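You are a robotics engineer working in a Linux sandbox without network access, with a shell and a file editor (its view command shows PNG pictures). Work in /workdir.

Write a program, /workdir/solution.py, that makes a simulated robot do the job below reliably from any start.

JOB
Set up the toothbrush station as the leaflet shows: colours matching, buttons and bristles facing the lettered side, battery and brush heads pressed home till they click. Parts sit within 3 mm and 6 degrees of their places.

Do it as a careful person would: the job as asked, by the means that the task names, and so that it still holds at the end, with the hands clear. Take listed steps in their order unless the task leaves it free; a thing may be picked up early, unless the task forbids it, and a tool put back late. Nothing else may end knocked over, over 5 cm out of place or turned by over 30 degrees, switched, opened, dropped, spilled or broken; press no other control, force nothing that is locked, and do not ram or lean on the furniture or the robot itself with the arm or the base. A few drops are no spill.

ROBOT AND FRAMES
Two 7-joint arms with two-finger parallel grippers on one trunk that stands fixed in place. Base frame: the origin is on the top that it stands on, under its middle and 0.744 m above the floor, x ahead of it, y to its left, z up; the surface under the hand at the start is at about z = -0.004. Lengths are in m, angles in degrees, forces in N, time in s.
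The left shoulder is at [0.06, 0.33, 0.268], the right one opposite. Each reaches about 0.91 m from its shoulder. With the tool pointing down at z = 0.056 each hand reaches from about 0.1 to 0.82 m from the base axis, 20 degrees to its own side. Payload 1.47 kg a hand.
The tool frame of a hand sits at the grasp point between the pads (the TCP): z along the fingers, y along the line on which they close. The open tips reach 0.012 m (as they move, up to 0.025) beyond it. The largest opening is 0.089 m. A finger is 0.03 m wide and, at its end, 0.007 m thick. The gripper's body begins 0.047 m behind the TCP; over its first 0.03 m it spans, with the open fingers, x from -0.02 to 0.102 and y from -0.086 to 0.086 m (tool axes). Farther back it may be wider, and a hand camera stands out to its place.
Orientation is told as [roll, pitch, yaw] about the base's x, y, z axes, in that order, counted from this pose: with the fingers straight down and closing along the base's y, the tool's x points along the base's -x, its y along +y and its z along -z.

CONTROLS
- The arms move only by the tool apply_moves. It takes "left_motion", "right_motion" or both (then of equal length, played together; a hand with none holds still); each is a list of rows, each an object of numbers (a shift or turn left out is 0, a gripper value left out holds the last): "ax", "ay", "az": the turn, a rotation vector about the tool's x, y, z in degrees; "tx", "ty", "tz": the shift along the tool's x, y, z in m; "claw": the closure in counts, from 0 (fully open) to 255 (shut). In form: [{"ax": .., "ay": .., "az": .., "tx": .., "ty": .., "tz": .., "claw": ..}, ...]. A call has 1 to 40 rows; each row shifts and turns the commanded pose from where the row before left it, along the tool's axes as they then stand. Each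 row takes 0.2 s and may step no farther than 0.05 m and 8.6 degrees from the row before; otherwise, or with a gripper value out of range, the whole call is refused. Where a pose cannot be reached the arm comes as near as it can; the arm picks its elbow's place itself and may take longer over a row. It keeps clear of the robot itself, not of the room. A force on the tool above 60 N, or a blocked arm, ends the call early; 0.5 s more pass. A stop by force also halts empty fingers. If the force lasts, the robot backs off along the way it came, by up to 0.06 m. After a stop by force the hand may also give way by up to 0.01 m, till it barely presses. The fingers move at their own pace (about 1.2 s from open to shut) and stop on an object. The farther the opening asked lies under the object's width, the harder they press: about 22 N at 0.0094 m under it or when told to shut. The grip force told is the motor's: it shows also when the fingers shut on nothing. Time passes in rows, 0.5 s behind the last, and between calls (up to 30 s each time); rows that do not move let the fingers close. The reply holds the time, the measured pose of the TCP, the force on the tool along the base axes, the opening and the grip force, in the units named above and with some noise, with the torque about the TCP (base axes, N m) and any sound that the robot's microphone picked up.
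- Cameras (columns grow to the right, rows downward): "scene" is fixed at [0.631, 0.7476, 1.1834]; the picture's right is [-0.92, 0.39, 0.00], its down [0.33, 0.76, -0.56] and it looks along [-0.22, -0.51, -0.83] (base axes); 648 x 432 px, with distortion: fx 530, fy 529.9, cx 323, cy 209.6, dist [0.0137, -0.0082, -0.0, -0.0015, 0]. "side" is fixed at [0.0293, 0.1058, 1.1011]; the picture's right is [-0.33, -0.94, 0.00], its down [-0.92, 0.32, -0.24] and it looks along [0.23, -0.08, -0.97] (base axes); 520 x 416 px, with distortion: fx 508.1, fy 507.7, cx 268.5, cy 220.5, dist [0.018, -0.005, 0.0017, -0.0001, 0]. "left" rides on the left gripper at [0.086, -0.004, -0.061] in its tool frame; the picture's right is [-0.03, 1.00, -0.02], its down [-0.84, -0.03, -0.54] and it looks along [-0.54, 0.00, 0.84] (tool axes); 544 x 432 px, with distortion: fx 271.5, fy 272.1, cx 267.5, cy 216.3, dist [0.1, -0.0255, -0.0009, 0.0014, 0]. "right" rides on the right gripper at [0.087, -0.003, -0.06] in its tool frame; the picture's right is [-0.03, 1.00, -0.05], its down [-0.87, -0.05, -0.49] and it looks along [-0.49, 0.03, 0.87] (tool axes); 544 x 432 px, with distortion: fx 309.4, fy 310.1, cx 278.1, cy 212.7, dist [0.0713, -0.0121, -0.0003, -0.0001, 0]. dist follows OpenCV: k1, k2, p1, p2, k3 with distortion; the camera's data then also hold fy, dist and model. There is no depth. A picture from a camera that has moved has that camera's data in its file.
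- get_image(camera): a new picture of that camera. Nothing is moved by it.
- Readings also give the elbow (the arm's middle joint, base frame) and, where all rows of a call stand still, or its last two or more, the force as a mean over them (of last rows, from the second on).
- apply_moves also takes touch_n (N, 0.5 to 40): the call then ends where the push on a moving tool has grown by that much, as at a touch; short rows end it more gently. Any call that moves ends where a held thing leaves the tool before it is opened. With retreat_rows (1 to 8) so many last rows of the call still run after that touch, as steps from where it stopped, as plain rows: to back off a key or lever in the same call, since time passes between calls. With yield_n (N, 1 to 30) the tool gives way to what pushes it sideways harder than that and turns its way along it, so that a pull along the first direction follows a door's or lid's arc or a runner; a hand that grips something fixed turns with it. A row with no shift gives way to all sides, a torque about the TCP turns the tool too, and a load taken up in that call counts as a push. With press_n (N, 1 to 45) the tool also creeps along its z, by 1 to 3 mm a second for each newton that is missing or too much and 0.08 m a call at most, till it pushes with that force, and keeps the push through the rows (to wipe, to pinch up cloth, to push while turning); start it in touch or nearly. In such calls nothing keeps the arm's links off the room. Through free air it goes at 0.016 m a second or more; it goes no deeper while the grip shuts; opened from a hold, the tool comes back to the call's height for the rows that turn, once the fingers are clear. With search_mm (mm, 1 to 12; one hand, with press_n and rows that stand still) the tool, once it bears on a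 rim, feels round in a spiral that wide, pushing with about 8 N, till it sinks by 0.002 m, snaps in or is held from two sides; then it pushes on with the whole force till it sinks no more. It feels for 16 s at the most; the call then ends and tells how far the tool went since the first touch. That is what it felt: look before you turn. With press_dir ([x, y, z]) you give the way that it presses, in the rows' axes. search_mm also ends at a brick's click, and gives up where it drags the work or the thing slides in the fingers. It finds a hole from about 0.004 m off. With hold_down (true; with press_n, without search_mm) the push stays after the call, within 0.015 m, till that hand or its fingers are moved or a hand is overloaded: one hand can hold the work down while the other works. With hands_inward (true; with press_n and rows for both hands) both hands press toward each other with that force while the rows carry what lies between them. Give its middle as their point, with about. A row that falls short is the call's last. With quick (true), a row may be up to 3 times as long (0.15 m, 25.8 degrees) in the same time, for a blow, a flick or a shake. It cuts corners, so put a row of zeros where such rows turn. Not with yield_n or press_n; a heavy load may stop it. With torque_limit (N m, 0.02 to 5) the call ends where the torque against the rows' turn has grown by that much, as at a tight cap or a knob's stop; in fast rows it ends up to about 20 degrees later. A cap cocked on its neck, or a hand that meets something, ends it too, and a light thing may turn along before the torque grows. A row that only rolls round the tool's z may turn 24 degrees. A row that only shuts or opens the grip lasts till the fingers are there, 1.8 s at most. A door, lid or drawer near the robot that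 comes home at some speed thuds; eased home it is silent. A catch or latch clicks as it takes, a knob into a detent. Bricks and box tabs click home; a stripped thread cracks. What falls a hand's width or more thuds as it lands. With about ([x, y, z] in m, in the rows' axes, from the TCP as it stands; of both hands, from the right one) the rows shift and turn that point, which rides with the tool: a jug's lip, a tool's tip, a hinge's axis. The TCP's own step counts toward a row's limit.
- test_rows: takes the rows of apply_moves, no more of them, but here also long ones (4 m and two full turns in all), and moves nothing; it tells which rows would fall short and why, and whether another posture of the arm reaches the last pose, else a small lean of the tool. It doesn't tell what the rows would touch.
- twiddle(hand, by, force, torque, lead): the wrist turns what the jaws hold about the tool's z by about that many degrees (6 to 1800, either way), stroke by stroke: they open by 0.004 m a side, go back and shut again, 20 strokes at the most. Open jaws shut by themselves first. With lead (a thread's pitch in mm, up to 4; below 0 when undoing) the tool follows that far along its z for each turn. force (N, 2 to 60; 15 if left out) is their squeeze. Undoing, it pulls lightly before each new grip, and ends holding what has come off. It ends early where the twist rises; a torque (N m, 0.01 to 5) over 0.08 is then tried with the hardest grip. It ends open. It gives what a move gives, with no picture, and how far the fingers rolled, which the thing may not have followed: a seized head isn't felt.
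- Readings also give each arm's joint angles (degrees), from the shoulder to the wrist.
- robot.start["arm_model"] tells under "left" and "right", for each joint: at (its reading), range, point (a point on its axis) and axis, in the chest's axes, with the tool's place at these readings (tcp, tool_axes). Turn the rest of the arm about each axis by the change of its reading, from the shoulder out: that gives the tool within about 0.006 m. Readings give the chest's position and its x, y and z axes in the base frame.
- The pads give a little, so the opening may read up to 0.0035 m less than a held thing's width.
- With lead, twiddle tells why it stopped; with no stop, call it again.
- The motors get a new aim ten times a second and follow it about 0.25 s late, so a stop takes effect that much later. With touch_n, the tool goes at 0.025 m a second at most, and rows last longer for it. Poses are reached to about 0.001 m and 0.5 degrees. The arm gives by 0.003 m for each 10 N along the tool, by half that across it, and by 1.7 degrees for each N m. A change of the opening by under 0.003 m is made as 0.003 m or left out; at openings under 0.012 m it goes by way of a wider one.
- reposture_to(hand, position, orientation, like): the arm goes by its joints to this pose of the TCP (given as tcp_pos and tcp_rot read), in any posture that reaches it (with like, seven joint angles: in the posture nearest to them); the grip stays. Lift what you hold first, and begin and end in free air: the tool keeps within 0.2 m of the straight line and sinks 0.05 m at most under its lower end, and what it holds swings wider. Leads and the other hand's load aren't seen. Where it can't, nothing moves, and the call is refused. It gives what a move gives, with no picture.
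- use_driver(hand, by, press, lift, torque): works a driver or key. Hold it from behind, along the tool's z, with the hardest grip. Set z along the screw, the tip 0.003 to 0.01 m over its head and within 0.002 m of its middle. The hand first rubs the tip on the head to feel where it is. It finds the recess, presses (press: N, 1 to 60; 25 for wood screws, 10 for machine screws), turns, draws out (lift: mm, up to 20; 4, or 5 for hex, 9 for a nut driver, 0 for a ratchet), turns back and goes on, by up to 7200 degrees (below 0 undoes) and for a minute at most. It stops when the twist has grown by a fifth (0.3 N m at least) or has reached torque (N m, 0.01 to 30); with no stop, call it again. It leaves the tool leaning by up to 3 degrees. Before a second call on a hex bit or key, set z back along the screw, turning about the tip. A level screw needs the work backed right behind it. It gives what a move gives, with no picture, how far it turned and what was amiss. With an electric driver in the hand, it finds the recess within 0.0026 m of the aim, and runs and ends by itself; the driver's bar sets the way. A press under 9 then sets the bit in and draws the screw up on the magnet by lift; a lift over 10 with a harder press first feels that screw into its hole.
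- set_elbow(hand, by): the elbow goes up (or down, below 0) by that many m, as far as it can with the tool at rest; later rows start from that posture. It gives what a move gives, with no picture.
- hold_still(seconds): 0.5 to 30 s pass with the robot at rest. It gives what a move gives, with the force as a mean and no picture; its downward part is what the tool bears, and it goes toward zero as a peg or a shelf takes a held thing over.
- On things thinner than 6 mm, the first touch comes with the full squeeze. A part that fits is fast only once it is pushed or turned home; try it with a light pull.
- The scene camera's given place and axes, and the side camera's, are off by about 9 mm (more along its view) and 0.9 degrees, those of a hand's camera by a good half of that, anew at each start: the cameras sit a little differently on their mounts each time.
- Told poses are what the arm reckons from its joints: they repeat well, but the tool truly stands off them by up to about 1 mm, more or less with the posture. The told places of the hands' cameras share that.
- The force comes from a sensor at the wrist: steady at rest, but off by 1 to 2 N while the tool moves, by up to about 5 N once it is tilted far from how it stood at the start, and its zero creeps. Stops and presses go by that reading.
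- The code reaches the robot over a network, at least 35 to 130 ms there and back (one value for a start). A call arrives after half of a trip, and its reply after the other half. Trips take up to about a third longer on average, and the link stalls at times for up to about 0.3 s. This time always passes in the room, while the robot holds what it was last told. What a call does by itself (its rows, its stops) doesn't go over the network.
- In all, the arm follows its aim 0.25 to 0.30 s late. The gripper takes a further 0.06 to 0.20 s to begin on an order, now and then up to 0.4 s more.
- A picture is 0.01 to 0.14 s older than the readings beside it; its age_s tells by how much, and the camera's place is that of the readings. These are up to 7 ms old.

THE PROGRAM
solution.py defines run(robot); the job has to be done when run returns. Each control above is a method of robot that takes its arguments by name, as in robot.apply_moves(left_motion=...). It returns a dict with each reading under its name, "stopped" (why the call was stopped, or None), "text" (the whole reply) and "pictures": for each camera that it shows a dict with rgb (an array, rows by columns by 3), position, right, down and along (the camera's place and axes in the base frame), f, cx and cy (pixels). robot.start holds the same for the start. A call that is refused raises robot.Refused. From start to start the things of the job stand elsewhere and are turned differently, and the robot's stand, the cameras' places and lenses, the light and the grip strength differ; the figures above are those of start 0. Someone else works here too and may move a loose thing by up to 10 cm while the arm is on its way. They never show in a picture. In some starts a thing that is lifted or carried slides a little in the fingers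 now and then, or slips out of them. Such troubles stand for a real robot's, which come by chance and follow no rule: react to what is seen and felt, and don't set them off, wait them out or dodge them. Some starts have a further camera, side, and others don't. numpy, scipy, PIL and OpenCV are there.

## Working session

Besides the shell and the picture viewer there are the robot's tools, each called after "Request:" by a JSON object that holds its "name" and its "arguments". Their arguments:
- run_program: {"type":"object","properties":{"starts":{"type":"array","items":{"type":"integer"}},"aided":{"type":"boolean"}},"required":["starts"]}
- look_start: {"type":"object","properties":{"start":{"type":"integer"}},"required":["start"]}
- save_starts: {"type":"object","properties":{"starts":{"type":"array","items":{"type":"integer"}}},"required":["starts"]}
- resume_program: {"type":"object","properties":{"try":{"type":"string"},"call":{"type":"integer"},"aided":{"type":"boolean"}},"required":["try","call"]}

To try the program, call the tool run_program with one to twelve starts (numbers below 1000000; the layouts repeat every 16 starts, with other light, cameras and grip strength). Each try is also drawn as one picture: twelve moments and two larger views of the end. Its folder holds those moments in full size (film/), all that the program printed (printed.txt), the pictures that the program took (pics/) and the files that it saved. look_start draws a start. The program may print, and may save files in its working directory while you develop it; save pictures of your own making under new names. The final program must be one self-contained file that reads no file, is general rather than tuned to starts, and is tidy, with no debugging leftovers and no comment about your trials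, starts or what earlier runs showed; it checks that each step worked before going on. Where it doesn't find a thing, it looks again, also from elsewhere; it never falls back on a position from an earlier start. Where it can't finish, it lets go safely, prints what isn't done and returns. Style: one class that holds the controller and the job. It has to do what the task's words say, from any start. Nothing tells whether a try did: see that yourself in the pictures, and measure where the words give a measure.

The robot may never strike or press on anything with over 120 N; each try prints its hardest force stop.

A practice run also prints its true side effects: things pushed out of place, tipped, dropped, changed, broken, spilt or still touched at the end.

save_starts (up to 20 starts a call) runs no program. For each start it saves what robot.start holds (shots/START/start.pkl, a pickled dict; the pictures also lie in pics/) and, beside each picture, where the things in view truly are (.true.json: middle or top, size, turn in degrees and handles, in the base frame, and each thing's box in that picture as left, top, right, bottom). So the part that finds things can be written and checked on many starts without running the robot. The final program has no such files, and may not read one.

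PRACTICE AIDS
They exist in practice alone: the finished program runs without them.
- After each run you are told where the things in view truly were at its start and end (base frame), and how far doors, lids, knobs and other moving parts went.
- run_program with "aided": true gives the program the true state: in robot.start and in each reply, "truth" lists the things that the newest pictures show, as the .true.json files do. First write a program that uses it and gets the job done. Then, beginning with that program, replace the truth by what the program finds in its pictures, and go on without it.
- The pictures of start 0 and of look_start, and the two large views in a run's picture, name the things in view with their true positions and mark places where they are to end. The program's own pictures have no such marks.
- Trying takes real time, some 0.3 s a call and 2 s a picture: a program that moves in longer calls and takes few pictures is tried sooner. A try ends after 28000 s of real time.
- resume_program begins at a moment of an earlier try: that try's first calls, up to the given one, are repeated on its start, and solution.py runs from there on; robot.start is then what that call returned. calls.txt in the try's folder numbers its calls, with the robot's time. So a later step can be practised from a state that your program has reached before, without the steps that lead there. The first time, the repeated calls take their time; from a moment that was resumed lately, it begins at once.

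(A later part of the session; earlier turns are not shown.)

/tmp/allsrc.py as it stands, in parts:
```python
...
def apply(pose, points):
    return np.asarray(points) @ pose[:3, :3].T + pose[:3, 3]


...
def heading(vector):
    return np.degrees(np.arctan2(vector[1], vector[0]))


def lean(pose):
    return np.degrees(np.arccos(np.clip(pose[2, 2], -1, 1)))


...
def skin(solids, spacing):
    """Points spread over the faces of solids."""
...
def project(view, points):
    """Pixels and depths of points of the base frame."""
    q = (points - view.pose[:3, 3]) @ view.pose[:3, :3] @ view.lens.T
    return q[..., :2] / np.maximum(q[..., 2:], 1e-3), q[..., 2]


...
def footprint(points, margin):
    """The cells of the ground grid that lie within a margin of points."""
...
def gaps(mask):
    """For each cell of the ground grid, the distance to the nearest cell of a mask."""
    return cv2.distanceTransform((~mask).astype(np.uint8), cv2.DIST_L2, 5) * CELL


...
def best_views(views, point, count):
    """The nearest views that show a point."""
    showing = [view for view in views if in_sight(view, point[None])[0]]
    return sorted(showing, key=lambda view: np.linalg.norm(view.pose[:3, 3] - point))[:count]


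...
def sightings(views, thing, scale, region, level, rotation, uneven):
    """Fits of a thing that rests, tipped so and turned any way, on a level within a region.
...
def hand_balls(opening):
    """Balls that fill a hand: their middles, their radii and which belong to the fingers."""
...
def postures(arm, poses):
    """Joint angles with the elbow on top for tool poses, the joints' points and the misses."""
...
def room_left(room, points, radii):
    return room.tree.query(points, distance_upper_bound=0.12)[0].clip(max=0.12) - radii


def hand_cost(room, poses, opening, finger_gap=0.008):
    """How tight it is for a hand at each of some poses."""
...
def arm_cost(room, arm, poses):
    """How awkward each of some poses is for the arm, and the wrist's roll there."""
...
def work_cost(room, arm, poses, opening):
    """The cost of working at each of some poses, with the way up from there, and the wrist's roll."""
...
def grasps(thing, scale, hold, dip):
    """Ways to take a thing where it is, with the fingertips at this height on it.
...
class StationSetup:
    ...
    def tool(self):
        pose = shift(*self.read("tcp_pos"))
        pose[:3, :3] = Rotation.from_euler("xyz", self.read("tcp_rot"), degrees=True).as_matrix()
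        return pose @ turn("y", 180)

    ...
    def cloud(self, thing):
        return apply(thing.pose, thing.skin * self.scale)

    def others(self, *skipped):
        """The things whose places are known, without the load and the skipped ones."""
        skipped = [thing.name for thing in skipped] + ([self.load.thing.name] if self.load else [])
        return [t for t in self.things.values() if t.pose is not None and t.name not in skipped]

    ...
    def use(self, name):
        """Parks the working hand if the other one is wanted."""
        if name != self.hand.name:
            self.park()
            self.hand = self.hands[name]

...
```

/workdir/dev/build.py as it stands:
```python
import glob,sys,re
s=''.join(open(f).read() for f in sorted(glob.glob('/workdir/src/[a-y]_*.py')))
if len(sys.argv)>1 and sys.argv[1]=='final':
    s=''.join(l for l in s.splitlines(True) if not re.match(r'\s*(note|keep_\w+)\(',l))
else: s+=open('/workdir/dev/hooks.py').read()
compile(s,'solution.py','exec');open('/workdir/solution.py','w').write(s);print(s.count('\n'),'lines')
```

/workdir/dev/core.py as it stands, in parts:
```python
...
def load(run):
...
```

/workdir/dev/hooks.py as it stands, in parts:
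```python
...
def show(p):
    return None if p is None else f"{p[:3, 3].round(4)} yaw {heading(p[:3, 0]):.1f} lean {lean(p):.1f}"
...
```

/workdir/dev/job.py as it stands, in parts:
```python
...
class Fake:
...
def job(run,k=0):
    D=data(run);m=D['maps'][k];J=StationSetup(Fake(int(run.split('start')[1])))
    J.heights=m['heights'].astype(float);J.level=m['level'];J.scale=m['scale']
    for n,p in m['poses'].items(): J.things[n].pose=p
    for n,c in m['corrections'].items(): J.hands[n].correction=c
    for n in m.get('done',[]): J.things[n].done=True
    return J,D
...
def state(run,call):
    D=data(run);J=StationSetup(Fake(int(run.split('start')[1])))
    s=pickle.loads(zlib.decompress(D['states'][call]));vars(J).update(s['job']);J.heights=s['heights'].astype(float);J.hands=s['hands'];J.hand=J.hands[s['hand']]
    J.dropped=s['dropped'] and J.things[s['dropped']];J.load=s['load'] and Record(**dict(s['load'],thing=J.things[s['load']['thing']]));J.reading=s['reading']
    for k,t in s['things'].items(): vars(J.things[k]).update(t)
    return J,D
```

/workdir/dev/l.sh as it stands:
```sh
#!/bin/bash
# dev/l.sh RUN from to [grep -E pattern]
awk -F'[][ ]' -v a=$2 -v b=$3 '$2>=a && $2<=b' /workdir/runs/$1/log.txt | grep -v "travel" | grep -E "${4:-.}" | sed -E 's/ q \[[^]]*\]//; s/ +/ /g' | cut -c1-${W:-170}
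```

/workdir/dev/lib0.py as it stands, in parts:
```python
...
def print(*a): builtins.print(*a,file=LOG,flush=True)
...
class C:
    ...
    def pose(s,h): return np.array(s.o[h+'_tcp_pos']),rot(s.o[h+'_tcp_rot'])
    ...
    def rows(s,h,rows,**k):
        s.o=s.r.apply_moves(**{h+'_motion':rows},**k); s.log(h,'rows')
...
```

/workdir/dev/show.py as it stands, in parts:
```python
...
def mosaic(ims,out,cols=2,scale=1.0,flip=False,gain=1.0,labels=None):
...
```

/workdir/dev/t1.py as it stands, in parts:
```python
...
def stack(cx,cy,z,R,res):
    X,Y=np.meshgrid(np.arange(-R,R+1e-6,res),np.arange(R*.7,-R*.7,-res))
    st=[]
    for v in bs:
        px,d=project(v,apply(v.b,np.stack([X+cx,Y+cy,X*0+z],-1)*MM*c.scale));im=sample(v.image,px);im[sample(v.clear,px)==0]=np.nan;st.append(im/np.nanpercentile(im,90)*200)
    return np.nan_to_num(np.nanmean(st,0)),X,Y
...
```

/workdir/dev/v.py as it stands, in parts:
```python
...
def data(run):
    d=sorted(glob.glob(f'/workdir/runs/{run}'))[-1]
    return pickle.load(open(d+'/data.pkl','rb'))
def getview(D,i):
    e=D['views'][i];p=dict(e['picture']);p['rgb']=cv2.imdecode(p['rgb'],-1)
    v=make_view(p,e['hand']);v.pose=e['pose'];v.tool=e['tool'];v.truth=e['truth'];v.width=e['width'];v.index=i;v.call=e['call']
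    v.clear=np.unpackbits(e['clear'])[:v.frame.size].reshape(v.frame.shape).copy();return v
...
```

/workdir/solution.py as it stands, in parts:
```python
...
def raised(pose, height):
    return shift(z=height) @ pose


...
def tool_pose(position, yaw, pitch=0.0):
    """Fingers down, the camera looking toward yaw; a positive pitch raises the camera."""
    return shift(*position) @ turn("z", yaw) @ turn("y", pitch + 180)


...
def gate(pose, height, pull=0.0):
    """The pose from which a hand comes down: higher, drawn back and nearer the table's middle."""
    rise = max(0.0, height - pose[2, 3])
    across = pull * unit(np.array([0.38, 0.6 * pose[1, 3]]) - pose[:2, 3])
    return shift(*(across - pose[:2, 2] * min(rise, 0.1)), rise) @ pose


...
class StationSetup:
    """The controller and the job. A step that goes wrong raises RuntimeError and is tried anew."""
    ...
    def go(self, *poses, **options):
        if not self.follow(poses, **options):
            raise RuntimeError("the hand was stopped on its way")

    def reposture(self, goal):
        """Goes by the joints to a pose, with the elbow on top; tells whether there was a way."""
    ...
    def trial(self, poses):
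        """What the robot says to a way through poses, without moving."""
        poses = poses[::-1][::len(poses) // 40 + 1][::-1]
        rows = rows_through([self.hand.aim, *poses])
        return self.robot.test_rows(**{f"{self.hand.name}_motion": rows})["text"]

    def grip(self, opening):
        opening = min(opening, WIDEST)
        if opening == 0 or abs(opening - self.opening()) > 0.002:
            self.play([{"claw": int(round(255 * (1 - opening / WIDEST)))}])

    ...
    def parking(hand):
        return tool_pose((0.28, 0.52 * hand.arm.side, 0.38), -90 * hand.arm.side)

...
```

View /workdir/runs/013_start14/film.png

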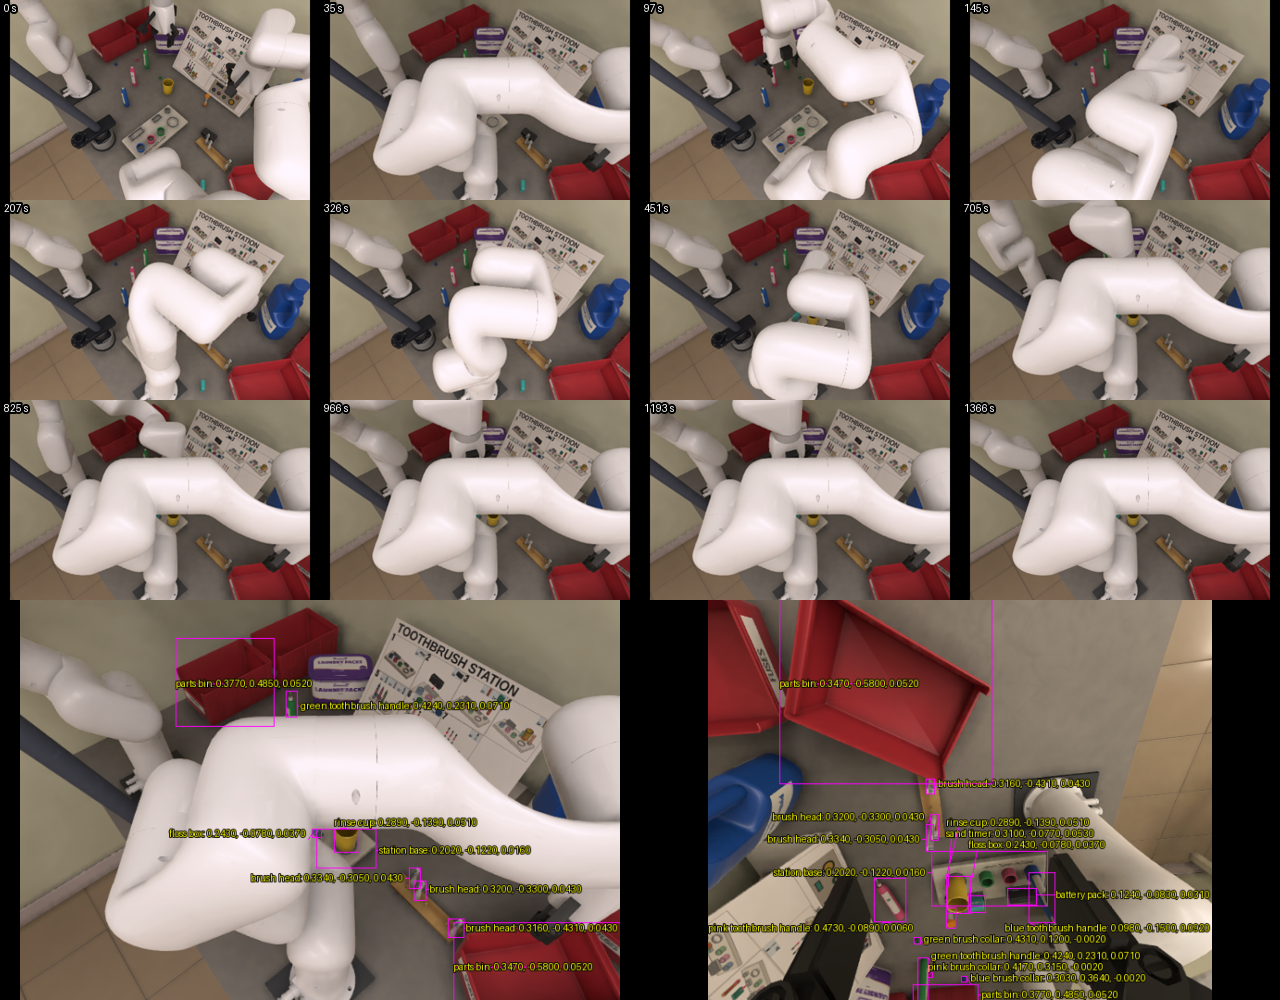

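```bash
cd /workdir && python dev/build.py && cat >> solution.py <<'E'
def run(robot):
    J=StationSetup(robot);out=[]
    for J.hand in J.hands.values():
        J.go(gate(J.hand.aim,0.4));J.reposture(J.parking(J.hand))
    print({k:v for k,v in J.reading.items() if 'joint' in k or 'elbow' in k})
    J.hand=J.hands['left']
    g=tool_pose((0.1565,-0.142,0.13),77.8,15)
    print(J.trial([g]))
    J.reposture(tool_pose((0.28,0.13,0.3),71,-7));print(J.trial([g]));print(J.trial([raised(g,.1),g]));print(J.trial([raised(g,.034)]))
    J.grip(0.02);print(J.trial([g]));J.grip(0.04)
    rng=np.random.default_rng(0)
    J.reposture(tool_pose((0.3,0.1,0.3),180,0))
    for i in range(700):
        p=tool_pose((rng.uniform(0.06,0.26),rng.uniform(-0.25,0.5),rng.choice([0.03,0.03,0.13,0.22])),rng.uniform(0,360),rng.choice([0,0,-15,15,-30,30]))
        out.append((p,J.trial([p])))
    _pickle.dump((out,J.reading),open('tests.pkl','wb'))
E
```

```text
1874 lines
```

Request:
{"name": "run_program", "arguments": {"starts": [14], "aided": true}}

```text
start 14: the program ran to its end; ended at 78 s after 713 calls; force stops 0; side effects: none; picture: runs/014_start14/film.png
truly, at the start (base frame, m): station base middle [0.202, -0.122, 0.016], turned 2.0 degrees; blue toothbrush handle middle [0.189, 0.09, 0.071], turned -97.0 degrees; blue brush collar middle [0.303, 0.364, -0.002], turned 110.0 degrees; pink toothbrush handle middle [0.296, 0.17, 0.071], turned -52.0 degrees; pink brush collar middle [0.417, 0.315, -0.002], turned -7.0 degrees; green toothbrush handle middle [0.424, 0.231, 0.071], turned -99.0 degrees; green brush collar middle [0.431, 0.12, -0.002], turned 91.0 degrees; floss box middle [0.188, -0.423, 0.016], turned 43.0 degrees; sand timer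 middle [0.486, -0.159, 0.032], turned 149.0 degrees; rinse cup middle [0.4, 0.023, 0.03], turned -107.0 degrees; brush head middle [0.334, -0.305, 0.043], turned -100.0 degrees; brush head middle [0.32, -0.33, 0.043], turned -104.0 degrees; brush head middle [0.316, -0.431, 0.043], turned -102.0 degrees; battery pack middle [0.374, -0.287, 0.004], turned -82.0 degrees; lid middle [0.633, -0.428, 0.26], turned -131.0 degrees; laundry detergent middle [0.633, -0.428, 0.135], turned -131.0 degrees
truly, at the end (base frame, m): station base middle [0.202, -0.122, 0.016], turned 2.0 degrees; blue toothbrush handle middle [0.189, 0.09, 0.071], turned -97.0 degrees; blue brush collar middle [0.303, 0.364, -0.002], turned 110.0 degrees; pink toothbrush handle middle [0.296, 0.17, 0.071], turned -52.0 degrees; pink brush collar middle [0.417, 0.315, -0.002], turned -7.0 degrees; green toothbrush handle middle [0.424, 0.231, 0.071], turned -99.0 degrees; green brush collar middle [0.431, 0.12, -0.002], turned 91.0 degrees; floss box middle [0.188, -0.423, 0.016], turned 43.0 degrees; sand timer middle [0.486, -0.159, 0.032], turned 149.0 degrees; rinse cup middle [0.4, 0.023, 0.03], turned -107.0 degrees; brush head middle [0.334, -0.305, 0.043], turned -100.0 degrees; brush head middle [0.32, -0.33, 0.043], turned -104.0 degrees; brush head middle [0.316, -0.431, 0.043], turned -102.0 degrees; battery pack middle [0.374, -0.287, 0.004], turned -82.0 degrees; parts bin middle [0.347, -0.58, 0.052], turned -122.0 degrees; lid middle [0.633, -0.428, 0.26], turned -131.0 degrees
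{'left_joint angles': [-40.4, -35.1, -0.4, 123.3, 0.0, 91.7, 49.0], 'left_elbow': [-0.0361, 0.2492, 0.538], 'right_joint angles': [-40.1, -35.1, -0.3, 123.2, -0.4, 91.9, 49.7], 'right_elbow': [-0.036, -0.249, 0.5381]}
left hand would fall short: row 1 (row 1: the arm would meet the robot's body; short by 0.295 m and 69.0 degrees; no clear posture reaches the last pose from here; it does with the tool turned by [-13.0, -8.0, 3.0] degrees about the base axes)
left hand would fall short: row 1 (row 1: the arm would meet the other arm; short by 0.005 m and 0.0 degrees; no clear posture reaches the last pose from here; it does with the tool turned by [-13.0, -8.0, 3.0] degrees about the base axes)
left hand would fall short: row 1, 2 (row 1: the arm would meet the other arm; short by 0.011 m and 1.0 degrees; no clear posture reaches the last pose from here; it does with the tool turned by [-13.0, -8.0, 3.0] degrees about the base axes)
left hand would fall short: row 1 (row 1: the arm would meet the other arm; short by 0.018 m and 1.0 degrees; no clear posture reaches the last pose from here; it does with the tool turned by [-13.0, -8.0, 3.0] degrees about the base axes)
left hand would fall short: row 1 (row 1: the arm would meet the other arm; short by 0.005 m and 0.0 degrees; no clear posture reaches the last pose from here; it does with the tool turned by [-13.0, -8.0, 3.0] degrees about the base axes)
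```

```bash
cd /workdir && cat > dev/t32.py <<'E'
from job import *
out,R=pickle.load(open('/workdir/runs/014_start14/tests.pkl','rb'))
J=StationSetup(Fake(14));J.hand=J.hands['left'];arm=J.hand.arm
P=np.array([p for p,t in out]);T=[t for p,t in out]
kind=np.array([0 if 'short' not in t else 1 if 'other arm' in t else 2 if 'body' in t else 3 for t in T]);hard=np.array(['no clear' in t for t in T])
print([( (kind==k).sum(),(hard&(kind==k)).sum()) for k in range(4)]); print(set(t.split('(row 1:')[1][:30] for t,k in zip(T,kind) if k==3))
j,pts,miss=postures(arm,P)
import matplotlib;matplotlib.use('agg');import matplotlib.pyplot as plt
E
python -c "import matplotlib" 2>&1; sed -i '$d' dev/t32.py; cat >> dev/t32.py <<'E'
ims=[]
for back in (0.08,0.17,0.27):
    im=np.full((330,900,3),255,np.uint8);W=P[:,:3,3]-back*P[:,:3,2]
    px=lambda w:(int((0.5-w[1])*1000),int((0.3-w[0])*1000))
    for w,k,h,p in zip(W,kind,hard,P):
        cv2.circle(im,px(w),3 if p[2,3]<0.1 else 5,[(0,170,0),(255,0,0),(0,0,255),(0,0,0)][k],-1 if h or k==0 else 1)
    for c in ((0.06,-0.33),(0.06,0.33),(0,0),(-0.036,-0.249)): cv2.drawMarker(im,px(c),(0,0,0))
    ims.append(im)
cv2.imwrite('/workdir/viz/v.png',np.vstack(ims)[...,::-1])
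E
cd dev; python t32.py
```

```text
Traceback (most recent call last):
  File "<string>", line 1, in <module>
    import matplotlib
ModuleNotFoundError: No module named 'matplotlib'
[(np.int64(399), np.int64(0)), (np.int64(54), np.int64(52)), (np.int64(179), np.int64(129)), (np.int64(68), np.int64(35))]
{' joint 4 at its end (1 is at t', ' the arm is stretched; short b', ' joint 2, 7 at its end (1 is a', ' joint 7 at its end (1 is at t', ' joint 2, 4, 7 at its end (1 i', ' joint 4, 7 at its end (1 is a', ' joint 2, 4 at its end (1 is a'}
```

View /workdir/viz/v.png

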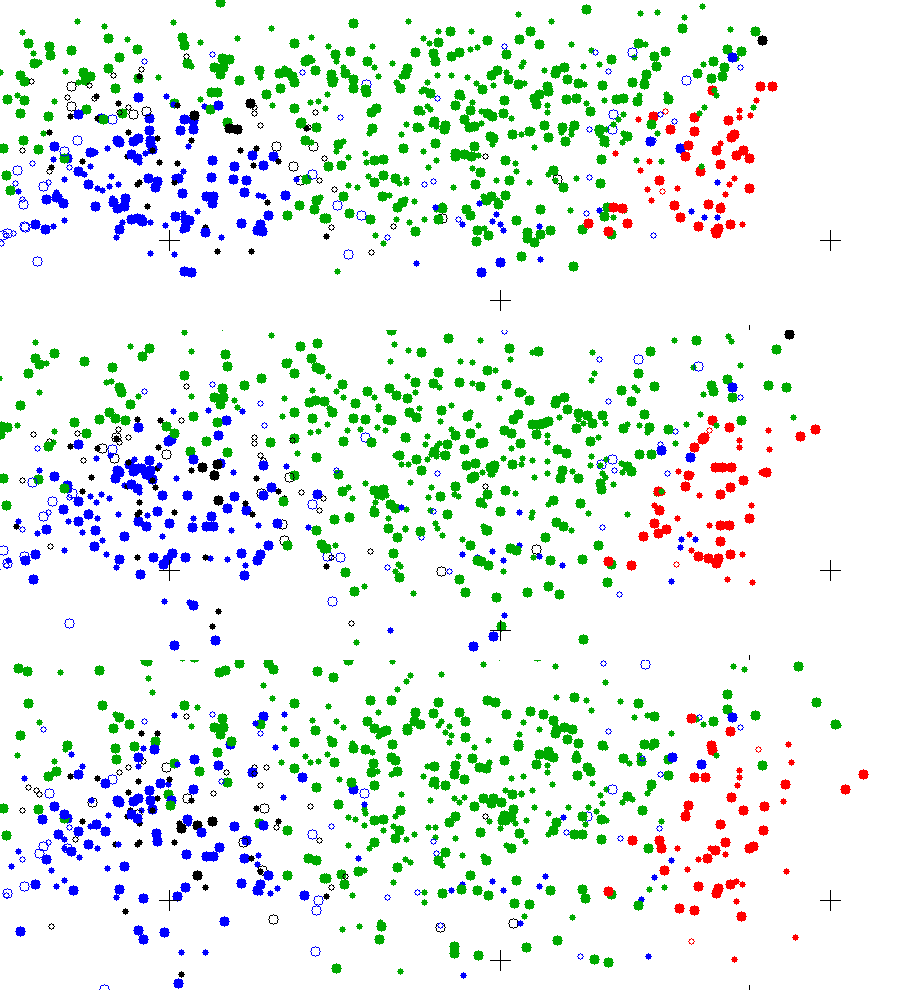

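```bash
cd /workdir && sed -i '/^ims=\[\]/,$d' dev/t32.py && cat >> dev/t32.py <<'E'
def seg(p,a,b):
    a,b=np.array(a),np.array(b);t=np.clip((p-a)@(b-a)/((b-a)@(b-a)),0,1);return np.linalg.norm(p-a-t[...,None]*(b-a),axis=-1)
def sep(name,d,sel):
    d,h=d[sel],hard[sel];ths=np.arange(0,0.3,0.002);e=[((d<t)&~h).sum()+((d>=t)&h).sum() for t in ths];t=ths[np.argmin(e)]
    print(name,round(t,3),'err',min(e),'of',h.sum(),'max hard',np.sort(d[h])[-3:].round(3),'min ok',np.sort(d[~h])[:3].round(3))
m,r,f=hand_balls(0.04);B=m@P[:,:3,:3].transpose(0,2,1)+P[:,None,:3,3]
own=P[:,1,3]>0.12;oth=P[:,1,3]<-0.07
for back in (0.05,0.1,0.15,0.2):
    W=P[:,:3,3]-back*P[:,:3,2];sep(f'own{back}',seg(W,(.06,.33,0),(.06,.33,.5)),own);sep(f'oth{back}',seg(W,(.06,-.33,0),(.06,-.33,.5)),oth)
sep('own balls',(seg(B,(.06,.33,0),(.06,.33,.3))-r).min(1),own)
sep('elbow',(190-j[:,3])/200,own)
A=np.stack([P[:,:3,3]-b*P[:,:3,2] for b in np.arange(0.05,0.26,0.02)],1)
F=np.stack([pts[:,3]+t*(pts[:,4]-pts[:,3]) for t in np.arange(0.4,1.01,.1)],1)
for top in (0.2,0.27,0.35): sep(f'own axis {top}',seg(A,(.06,.33,0),(.06,.33,top)).min(1),own);sep('own axis+fore',seg(np.hstack([A,F]),(.06,.33,0),(.06,.33,top)).min(1),own)
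sep('oth axis',np.minimum(seg(A,(.06,-.33,0),(.06,-.33,.27)),seg(A,(.06,-.33,.27),(-.036,-.249,.538))).min(1),oth)
for off in (0.03,0.06,0.09):
  o=np.array([.644,.765,0])*off;sep(f'oth axis off{off}',np.minimum(seg(A,(.06,-.33,0),(.06,-.33,.27)),seg(A,o+(.06,-.33,.27),o+(-.036,-.249,.538))).min(1),oth)
room=J.room();c=hand_cost(room,P,0.04)+arm_cost(room,arm,P)[0]
for s,n in ((own,'own'),(oth,'oth'),(~own&~oth,'mid')): print(n,'hard but cheap',(s&hard&(c<20)).sum(),'ok but dear',(s&~hard&(c>=20)).sum(), (s&~hard&(c>=8)).sum(), 'of',(s&~hard).sum())
E
cd dev; python t32.py | tail -n +3
```

```text
own0.05 0.136 err 30 of 143 max hard [0.175 0.18  0.19 ] min ok [0.12  0.124 0.128]
oth0.05 0.182 err 24 of 61 max hard [0.241 0.246 0.278] min ok [0.135 0.155 0.165]
own0.1 0.132 err 31 of 143 max hard [0.158 0.159 0.166] min ok [0.12  0.124 0.127]
oth0.1 0.182 err 20 of 61 max hard [0.222 0.24  0.299] min ok [0.153 0.157 0.169]
own0.15 0.136 err 38 of 143 max hard [0.159 0.159 0.165] min ok [0.117 0.119 0.12 ]
oth0.15 0.18 err 18 of 61 max hard [0.232 0.26  0.32 ] min ok [0.155 0.157 0.178]
own0.2 0.136 err 48 of 143 max hard [0.176 0.18  0.187] min ok [0.111 0.111 0.111]
oth0.2 0.186 err 16 of 61 max hard [0.25  0.28  0.343] min ok [0.149 0.16  0.167]
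own balls 0.064 err 14 of 143 max hard [0.077 0.077 0.078] min ok [0.062 0.065 0.065]
elbow 0.0 err 97 of 143 max hard [0.128 0.129 0.135] min ok [-0.095 -0.089 -0.064]
own axis 0.2 0.128 err 30 of 143 max hard [0.159 0.162 0.171] min ok [0.12  0.124 0.125]
own axis+fore 0.128 err 45 of 143 max hard [0.159 0.162 0.171] min ok [0.036 0.04  0.059]
own axis 0.27 0.116 err 31 of 143 max hard [0.157 0.158 0.159] min ok [0.114 0.116 0.117]
own axis+fore 0.068 err 74 of 143 max hard [0.143 0.146 0.156] min ok [0.011 0.014 0.016]
own axis 0.35 0.124 err 34 of 143 max hard [0.157 0.158 0.159] min ok [0.101 0.101 0.104]
own axis+fore 0.03 err 84 of 143 max hard [0.103 0.104 0.104] min ok [0.001 0.001 0.001]
oth axis 0.164 err 16 of 61 max hard [0.207 0.221 0.278] min ok [0.135 0.144 0.153]
oth axis off0.03 0.14 err 13 of 61 max hard [0.18  0.221 0.278] min ok [0.128 0.135 0.142]
oth axis off0.06 0.12 err 13 of 61 max hard [0.153 0.221 0.278] min ok [0.117 0.118 0.118]
oth axis off0.09 0.094 err 14 of 61 max hard [0.138 0.221 0.278] min ok [0.089 0.095 0.096]
own hard but cheap 5 ok but dear 77 83 of 200
oth hard but cheap 38 ok but dear 10 14 of 100
mid hard but cheap 0 ok but dear 41 43 of 184
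```

```bash
cd /workdir && grep -E "^\[(18[5-9]|19[0-4]|21[0-9]|22[0-9]|24[0-5]) " runs/013_start11/log.txt | grep -vE "travel|fit |truth|STATE" | sed -E 's/ +/ /g; s/right hand would fall short//; s/reaches the last pose//; s/it does with the tool//; s/F \[[^]]*\]//' | cut -c1-170
```

```text
[186 330] . apply r 3 [0.1165, -0.2068, 0.1953] [0.0, -7.0, -102.4]  w 0.0889 q [ 66 -71 1 168 0 90 -12] 
[187 330] search timer [34, 35] 1.45 [ 0.1059 -0.2579 0.001 ] yaw -0.0 lean 0.0
[189 330] PLAN timer cost 3.2 pitch -36 spin 150 open 0.039 [ 0.2268 -0.1651 0.0218] yaw -12.3 lean 0.0
[190 338] . apply r 1 [0.1165, -0.2068, 0.1954] [0.0, -7.0, -102.6]  w 0.0389 q [ 66 -71 1 168 0 90 -11] 
[191 338] test : row 8 (row 8: the arm would meet the robot's body; short by 0.027 m and 0.0 degrees; no clear posture  from here;  turned by [13.
[192 340] . apply r 3 [0.1168, -0.2067, 0.2457] [-0.1, -6.9, -102.7]  w 0.0389 q [ 66 -68 1 159 0 96 -11] 
[193 341] . repos r 0 [0.1173, -0.2381, 0.1791] [-0.1, -36.0, -119.8]  w 0.0389 q [ 58 -39 1 159 0 96 -2] 
[194 341] test : row 3 (row 3: the arm would meet the robot's body; short by 0.028 m and 0.0 degrees; no clear posture  from here;  turned by [13.
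[210 362] test : row 3 (row 3: the arm would meet the robot's body; short by 0.032 m and 0.0 degrees; no clear posture  from here;  turned by [3.0
[211 363] . apply r 1 [0.1224, -0.2414, 0.179] [0.2, -35.9, -135.0]  w 0.0515 q [ 50 -39 0 159 2 96 4] 
[212 364] . apply r 2 [0.1221, -0.2415, 0.2391] [0.2, -35.7, -135.0]  w 0.0515 q [ 49 -43 0 151 2 107 4] 
[213 366] . apply r 1 [0.122, -0.241, 0.2392] [-0.1, -36.2, -134.8]  w 0.0889 q [ 49 -42 0 151 2 107 4] 
[215 368] . apply r 6 [0.1422, -0.2196, 0.1951] [-0.2, -7.1, -134.8]  w 0.0889 q [ 49 -70 2 168 2 90 4] 
[218 372] . apply r 10 [0.0814, -0.1698, 0.1767] [-0.2, -22.2, -75.0]  w 0.0889 q [ 76 -44 13 160 1 84 -22] 
[219 372] search timer [38, 39] 1.45 [ 0.1057 -0.2576 0.001 ] yaw -0.0 lean 0.0
[221 372] PLAN timer cost 3.3 pitch -36 spin 165 open 0.039 [ 0.2268 -0.1651 0.0218] yaw -27.3 lean 0.0
[222 380] . apply r 1 [0.0815, -0.1699, 0.1767] [-0.2, -22.1, -75.1]  w 0.0396 q [ 76 -44 13 160 1 84 -22] 
[223 380] test : row 8 (row 8: the arm would meet the robot's body; short by 0.027 m and 0.0 degrees; no clear posture  from here;  turned by [3.0
[224 382] . apply r 3 [0.0824, -0.17, 0.2263] [-0.2, -22.0, -75.1]  w 0.0396 q [ 75 -46 12 153 0 94 -23] 
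[225 383] . repos r 0 [0.1112, -0.2364, 0.1786] [0.2, -36.1, -105.3]  w 0.0396 q [ 67 -40 2 160 -3 96 -6] 
[227 384] . apply r 3 [0.1099, -0.2434, 0.1158] [-0.2, -36.2, -104.8]  w 0.0396 q [ 67 -34 2 168 -3 82 -6] 
[229 385] . apply r 2 {'touch_n': 6} [0.1098, -0.2439, 0.1021] [-0.2, -36.1, -104.9]  w 0.0396 q [ 66 -31 2 169 -3 79 -6] 
[229 385] TROUBLE the hand was stopped on its way attempt>step>move_on>take>seize>go
[240 395] PLAN timer cost 3.3 pitch -36 spin 165 open 0.039 [ 0.2268 -0.1651 0.0218] yaw -27.3 lean 0.0
[241 403] . apply r 1 [0.1934, -0.2343, 0.1767] [-0.1, -21.9, -164.8]  w 0.0392 q [ 40 -43 -11 159 0 84 18] 
[242 403] test : row 11 (row 11: the arm would meet the robot's body; short by 0.027 m and 0.0 degrees; no clear posture  from here;  turned by [1
[243 405] . apply r 3 [0.1928, -0.2346, 0.2265] [-0.1, -21.7, -164.8]  w 0.0392 q [ 41 -46 -10 152 0 93 20] 
[244 406] . repos r 0 [0.1111, -0.2361, 0.1788] [0.1, -36.0, -104.8]  w 0.0392 q [ 68 -40 2 160 -3 96 -6] 
[245 406] test : row 3 (row 3: the arm would meet the robot's body; short by 0.027 m and 0.0 degrees; no clear posture  from here;  turned by [3.0
```

```bash
cd /workdir && W=200 dev/l.sh 013_start3 260 312 "PLAN|grip|truth|search|touch|fit.*blue handle" | head -14; cat > dev/t33.py <<'E'
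from job import *
def why(J,t,n=6):
    room=J.room(t);rows=[]
    holds=t.holds if lean(t.pose)<45 else [t.skin[:,2].max()*.5]
    for g in grasps(t,J.scale,holds[0],0.008):
        p=g.tool[None];a=raised(p,.04);w=gate(a[0],a[0][2,3]+.08)[None];o=g.width+.009
        m,r,f=hand_balls(o);pts=apply(g.tool,m);fr=room_left(room,pts,r)
        rows.append((float(work_cost(room,J.hand.arm,p,o)[0][0]),g.pitch,round(heading(-g.tool[:3,0])),round(g.width,3),[round(float(hand_cost(room,x,o)[0])) for x in (p,a,w)],[round(float(arm_cost(room,J.hand.arm,x)[0][0])) for x in (p,w)],round(fr[f].min()*1e3),round(fr[~f].min()*1e3)))
    for r in sorted(rows)[:n]: print('  ',J.hand.name,round(r[0],1),*r[1:])
if __name__=='__main__':
  for run,call,name in (('013_start2',100,'battery'),('013_start7',680,"green handle's head"),('013_start11',260,'timer'),('013_start9',538,'green collar')):
    D=data(run);J,D=state(run,min(c for c in D['states'] if c>=call));t=J.things[name];print(run,name,core.show(t.pose),J.hand.name)
    for J.hand in J.hands.values(): why(J,t,3)
E
cd dev; python t33.py
```

```text
[260 398] fit 52 blue handle [50] q 0.78 sh 1.00 d [-0.1 0.1 -0. ] [0. 0. 0.] [ 0.2196 0.324 -0.0035] yaw -35.3 lean 0.0
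[261 402] . apply l 3 {'touch_n': 6} [0.2257, 0.3268, 0.1123] [-0.1, -14.8, -155.3] F [-0.4, 0.1, -0.4] w 0.0431 
[262 404] gripped 0.0253 0.0223
[271 414] truth blue toothbrush handle [0.342, 0.373, 0.007] 121.0 91
[274 417] search blue handle [51, 52] 1.24 [0.2727 0.3399 0.0101] yaw 125.4 lean 91.9
[277 423] truth lid [0.615, 0.498, 0.108] -128.0 0
[280 427] search blue handle [53, 54] 1.23 [0.2717 0.341 0.0078] yaw 115.9 lean 90.3
[286 435] search blue handle [55, 56] 1.28 [0.2719 0.3406 0.0085] yaw 119.6 lean 90.9
[288 435] PLAN blue handle cost 2.4 pitch 30 spin -90 open 0.043 [ 0.28 0.5 -0.0035] yaw 144.5 lean 0.0
[292 460] fit 59 blue handle [57] q 0.71 sh 0.96 d [ 0.6 -0.2 0. ] [-0.1 0. -0. ] [0.2724 0.3404 0.0085] yaw 119.7 lean 90.9
[293 463] . apply l 2 {'touch_n': 6} [0.3562, 0.3747, 0.0286] [11.4, 30.3, 30.5] F [-0.3, -0.2, 0.2] w 0.0428 {'stopped': "stopped in row 2 (left hand): TOUCH"}
[304 475] search blue handle [58, 59] 1.23 [0.2728 0.3402 0.0101] yaw 125.8 lean 91.9
[306 475] PLAN blue handle cost 2.4 pitch 30 spin -90 open 0.043 [ 0.28 0.5 -0.0035] yaw 144.8 lean 0.0
[310 496] fit 63 blue handle [60] q 0.71 sh 0.96 d [-0.1 0.4 -0. ] [ 0.1 -0. 0. ] [0.2727 0.3406 0.0101] yaw 125.7 lean 91.9
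013_start2 battery [ 0.4916 -0.3054  0.005 ] yaw 138.7 lean 90.0 right
   left 53.4 53 139 0.032 [30, 35, 0] [18, 3] -2 5
   left 56.2 53 49 0.064 [0, 0, 0] [56, 32] 11 34
   left 57.2 -30 -131 0.064 [1, 1, 0] [56, 31] 4 27
   right 0.3 53 49 0.064 [0, 0, 0] [0, 0] 11 34
   right 1.5 -30 -131 0.064 [1, 1, 0] [0, 0] 4 27
   right 2.7 -36 -131 0.064 [3, 1, 0] [0, 0] 5 35
013_start7 green handle's head [0.5895 0.0081 0.0171] yaw -6.7 lean 90.0 right
   left 61.7 0 83 0.011 [62, 55, 0] [0, 0] -6 -9
   left 61.7 0 -97 0.011 [62, 55, 0] [0, 0] -6 -9
   left 61.7 15 -97 0.011 [62, 55, 0] [0, 0] -6 -9
   right 61.7 0 -97 0.011 [62, 55, 0] [0, 0] -6 -9
   right 61.7 0 83 0.011 [62, 55, 0] [0, 0] -6 -9
   right 61.7 -15 83 0.011 [62, 55, 0] [0, 0] -6 -9
013_start11 timer [ 0.1059 -0.2576  0.001 ] yaw 0.0 lean 0.0 right
   left 0.3 -36 180 0.021 [0, 0, 0] [0, 0] 12 31
   left 0.4 -36 -165 0.021 [0, 0, 0] [0, 0] 14 37
   left 0.4 -30 -150 0.021 [0, 0, 0] [0, 0] 16 40
   right 0.7 -36 -120 0.021 [0, 0, 0] [1, 0] 25 36
   right 0.8 -36 -135 0.021 [0, 0, 0] [1, 0] 22 26
   right 0.8 -36 -105 0.021 [0, 0, 0] [1, 0] 21 45
013_start9 green collar [ 0.3332 -0.0662  0.0421] yaw 32.6 lean 90.0 left
   left 49.6 30 123 0.017 [35, 32, 0] [15, 1] -5 5
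   left 50.4 -30 -57 0.017 [35, 32, 0] [16, 2] -5 5
   left 51.5 -36 -57 0.017 [32, 30, 0] [20, 3] -5 13
   right 25.7 53 123 0.017 [25, 25, 0] [0, 0] -1 24
   right 30.0 42 123 0.017 [30, 28, 0] [0, 0] -3 13
   right 32.1 -36 -57 0.017 [32, 30, 0] [0, 0] -5 13
```

```bash
cd /workdir && for n in 2 3 4 5 6 7 9 10 11 13 14 15; do echo -n "$n: "; grep -E "search .*\[0, 1, 2" runs/013_start$n/log.txt | sed -E "s/^\[[0-9 ]+\] search //; s/ \[0, 1[^]]*\]//; s/(blue|pink|green) //; s/handle's head/H/; s/^(...)[a-z]* /\1 /; s/\[ *([-0-9]+\.[0-9]{0,2})[0-9]* +([-0-9]+\.[0-9]{0,2})[0-9]* .*lean ([0-9]+).*/(\1,\2,\3)/" | awk '{if($1=="H"||$1=="bat"||$3!~/,0\)/)printf "%s %s%s ",$1,$2,$3; else printf "%s %s ",$1,$2}'; echo; done;  W=200 dev/l.sh 013_start7 650 960 "search" | cut -d' ' -f1,4- | sed -E 's/green handle.s head//; s/yaw.*lean//' | tr '\n' '|'
```

```text
2: tim 1.44 flo 1.24 han 1.32 han 1.39 han 1.13 col 1.12 col 1.29 col 1.15 cup 1.57 H 1.11(0.73,0.18,90) H 1.02(0.35,-0.18,0) H 1.02(0.36,-0.15,0) bat 1.22(0.49,-0.30,90) 
3: tim 1.42 flo 1.44 han 1.37 han 1.33 han 1.2 col 1.27 col 1.34 col 1.22 cup 1.55 H 1.18(0.33,-0.12,0) H 1.08(0.33,-0.19,0) H 1.09(0.51,0.23,90) bat 1.49(0.22,-0.34,90) 
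4: tim 1.6 flo 1.41 han 1.32 han 1.32 han 1.22 col 1.35 col 1.32 col 1.21 cup 1.54 H 1.23(0.38,-0.33,0) H 1.23(0.37,-0.29,0) H 1.21(0.37,-0.22,0) bat 1.39(0.52,-0.26,90) 
5: tim 1.33 flo 1.36 han 1.21 han 1.31 han 1.15 col 1.33 col 1.35 col 0.73 cup 1.55 H 1.4(0.35,-0.33,0) H 1.4(0.34,-0.38,0) H 1.33(0.35,-0.27,0) bat 1.47(0.21,-0.36,90) 
6: tim 1.37 flo 1.21 han 1.16 han 1.43 han 1.28 col 1.09 col 1.32 col 1.31 cup 1.62 H 1.19(0.31,-0.17,0) H 1.11(0.32,-0.25,0) H 1.1(0.31,-0.21,0) bat 1.29(0.09,0.04,90) 
7: tim 1.63 flo 1.26 han 1.37 han 1.36 han 1.32 col 1.33 col 1.26 col 0.83 cup 1.58 H 1.15(0.35,-0.32,0) H 1.04(0.56,-0.27,90) H 1.03(0.58,-0.03,90) bat 1.54(0.15,-0.46,90) 
9: tim 1.4 flo 1.35 han 1.22 han 1.25 han 1.24 col 1.36 col 1.14 col 1.05 cup 1.58 H 1.31(0.30,-0.24,0) H 1.22(0.29,-0.34,0) H 1.2(0.29,-0.28,0) bat 1.25(0.33,-0.46,90) 
10: tim 1.28 flo 1.45 han 1.22 han 1.35 han 1.38 col 1.07 col 1.16 col 1.25 cup 1.52 H 1.08(0.21,-0.65,0) H 1.07(0.52,0.17,90) H 1.05(0.52,0.21,90) bat 1.47(0.16,0.01,90) 
11: tim 1.31 flo 1.48 han 1.07 han 1.25 han 1.08 col 1.37 col 1.31 col 0.96 cup 1.42 H 1.09(0.65,0.04,90) H 1.07(0.49,-0.00,90) H 1.03(0.49,0.03,90) bat 1.57(0.24,-0.47,90) 
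13: tim 1.32 flo 1.43 han 1.27 han 1.24 han 1.22 col 1.37 col 1.27 col 1.21 cup 1.59 H 1.32(0.38,-0.25,0) H 1.29(0.37,-0.19,0) H 1.25(0.39,-0.30,0) bat 1.54(0.47,-0.24,90) 
14: tim 1.61 flo 1.33 han 1.42 han 1.25 han 1.03 col 1.04 col 1.14 col 0.96 cup 1.52 H 1.28(0.33,-0.30,0) H 1.25(0.32,-0.32,0) H 1.19(0.31,-0.43,0) bat 1.47(0.38,-0.28,90) 
15: tim 1.27 flo 1.45 han 1.14 han 1.38 han 1.19 col 1.31 col 1.22 col 1.12 cup 1.45 H 1.11(0.33,-0.16,0) H 1.1(0.32,-0.25,0) H 1.05(0.34,-0.29,0) bat 1.22(0.43,0.05,90) 
[652  [126, 127] 1.02 [ 0.6702 -0.0663 0.0133]  90.0|[658  [128, 129] 1.04 [ 0.5858 -0.0121 0.0075]  90.0|[664  [130, 131] 0.98 [0.5896 0.0066 0.0176]  92.0|[671  [132, 133] 1.06 [0.5895 0.0076 0.0171]  90.0|[678  [134, 135] 1.09 [0.5895 0.0078 0.0171]  90.0|[685  [136, 137] 1.09 [0.5895 0.0081 0.0171]  90.0|[692  [138, 139] 1.1 [0.5894 0.0073 0.0171]  90.0|[699  [140, 141] 1.05 [ 0.4472 -0.0253 0.0351]  81.9|[705  [142, 143] 1.14 [ 0.3691 -0.0791 0.0507]  90.0|[711  [144, 145] 1.0 [ 0.3943 -0.2739 0.0171]  90.0|[717  [146, 147] 1.03 [ 0.4269 -0.1155 0.0171]  90.0|[723  [148, 149] 1.13 [ 0.5792 -0.073 0.0133]  90.0|[729  [150, 151] 0.92 [ 0.5874 -0.0095 0.0037]  90.0|[735  [152, 153] 0.96 [ 0.587 -0.0089 0.0037]  90.0|[742  [154, 155] 0.99 [0.5904 0.008 0.0171]  90.0|[749  [156, 157] 1.07 [0.59 0.0072 0.0171]  90.0|[758  [158, 159] 1.07 [0.5872 0.016 0.0075]  90.0|[765  [160, 161] 0.92 [ 0.5725 -0.1667 0.0037]  90.0|[771  [162, 163] 1.08 [ 0.5539 -0.2902 0.0075]  90.0|[777  [164, 165] 1.12 [ 0.55 -0.2754 0.0133]  90.0|[783  [166, 167] 1.03 [ 0.5583 -0.2773 0.0037]  90.0|[792  [168, 169] 1.0 [ 0.5531 -0.3007 0.0075]  90.0|[798  [170, 171] 1.0 [ 0.5534 -0.3026 0.0075]  90.0|[805  [172, 173] 1.04 [ 0.5535 -0.2991 0.0075]  90.0|[812  [174, 175] 1.02 [ 0.5668 -0.153 0.0171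]  90.0|[818  [176, 177] 1.15 [0.6049 0.0552 0.0171]  90.0|[826  [178, 179] 0.92 [0.7897 0.1871 0.0075]  90.0|[836  [180, 181] 0.86 [0.6935 0.1523 0.0171]  90.0|[842  [182, 183] 1.04 [0.6766 0.2062 0.0075]  90.0|[848  [184, 185] 0.86 [0.7423 0.2826 0.0259]  97.0|[854  [186, 187] 0.85 None|[884  [188, 189, 190, 191, 192, 193, 194, 195] 1.2 [ 0.3231 -0.3636 0.0068]  0.0|[892  [196, 197] 1.21 [ 0.3234 -0.3629 0.0068]  0.0|
```

```bash
cd /workdir && W=200 dev/l.sh 013_start9 655 720 "search|PLAN|truth brush|gripped" | cut -c1-120; cat > dev/t34.py <<'E'
from job import *
import json
core.note=lambda *a:None
def heads(n):
    o={}
    for f in glob.glob(f'/workdir/shots/{n%16}/**/*.true.json',recursive=True):
        d=json.load(open(f)); d=d if isinstance(d,list) else d.get('things',d)
        for x in d:
            if 'head' in x['name']: o[tuple(x['centre'])]=x['yaw']
    return o
if __name__=='__main__':
  for run in sys.argv[1:]:
    run=run.replace('_','_start');J,D=job(run,0);m=D['maps'][1];H=heads(int(run.split('start')[1]))
    for n,p in m['poses'].items():
        if 'head' not in n: J.things[n].pose=p
    V=[getview(D,i) for i in range(14)]
    for v in V: v.pose=v.told@m['corrections'][v.hand]
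    t=J.parts[-1];region=(gaps(J.heights<0.02)<0.02)&~footprint(np.vstack([J.cloud(o) for o in J.others()]),0.005)
    S=sorted(sightings(V,t,J.scale,region,J.level+0.01*J.scale,np.eye(4),False),key=lambda f:-f.quality-f.vote)
    print(run[4:],' '.join(f"{'T' if min(np.hypot(*(f.pose[:2,3]-h[:2])) for h in H)<0.008 else 'f'}{f.quality:.2f}+{f.vote:.2f}" for f in S),flush=True)
E
cd dev; python t34.py 013_2 013_3 013_7 013_10 013_11 013_15 012_0 012_8
```

```text
[656 1047] gripped 0.0101 0.0105
[665 1059] truth brush head [0.299, -0.186, 0.029] -74.0 0
[668 1063] search blue handle's head [131, 132] 1.2 [ 0.301 -0.1852 -0.0084] yaw -75.3 lean 0.0
[676 1092] search blue handle's head [133, 134] 1.21 [ 0.301 -0.1856 -0.0084] yaw -74.1 lean 0.0
start2 T0.61+0.42 T0.65+0.37 f0.58+0.39 f0.39+0.48 f0.33+0.45 f0.37+0.35 f0.27+0.36
start3 T0.67+0.51 T0.62+0.46 T0.63+0.38 f0.49+0.40 f0.29+0.30 f0.27+0.27 f0.15+0.29
start7 T0.67+0.49 T0.61+0.34 f0.52+0.40 f0.52+0.35 f0.46+0.36 f0.41+0.38 f0.41+0.38
start10 f0.62+0.40 T0.61+0.42 T0.60+0.38 T0.54+0.32 f0.40+0.32 f0.34+0.35 f0.23+0.33
start11 T0.62+0.40 f0.53+0.40 f0.55+0.38 f0.50+0.39 f0.42+0.39 f0.35+0.42 f0.33+0.37
start15 T0.66+0.45 T0.65+0.45 T0.65+0.40 f0.54+0.36 f0.38+0.46 f0.33+0.35 f0.29+0.37
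start0 T0.70+0.51 T0.70+0.50 T0.68+0.37 f0.46+0.39 f0.31+0.40 f0.34+0.36 f0.21+0.36
start8 T0.74+0.51 T0.72+0.47 T0.70+0.47 f0.34+0.56 f0.50+0.38 f0.41+0.37 f0.29+0.37
```

```bash
cd /workdir/dev && cat > t35.py <<'E'
from t34 import *
ims=[];lab=[]
for run in ('013_start11','013_start7','013_start10','013_start2'):
    J,D=job(run,1);m=D['maps'][1];H=heads(int(run.split('start')[1]));c=np.mean(list(H),0)
    V=[getview(D,i) for i in range(14)]
    for v in V: v.pose=v.told@m['corrections'][v.hand]
    B=best_views(V,c,4)
    for v in B+B[:4-len(B)]:
        x,y=project(v,c)[0].astype(int);im=np.pad(v.image,((80,80),(80,80),(0,0)))[y+10:y+150,x+10:x+150]
        ims.append(cv2.resize(im,None,fx=2,fy=2,interpolation=cv2.INTER_CUBIC));lab.append(f'{run[9:]}/{v.index}')
mosaic(ims,'/workdir/viz/v.png',cols=4,labels=lab,gain=1.3)
E
python t35.py
```

```text
(no output)
```

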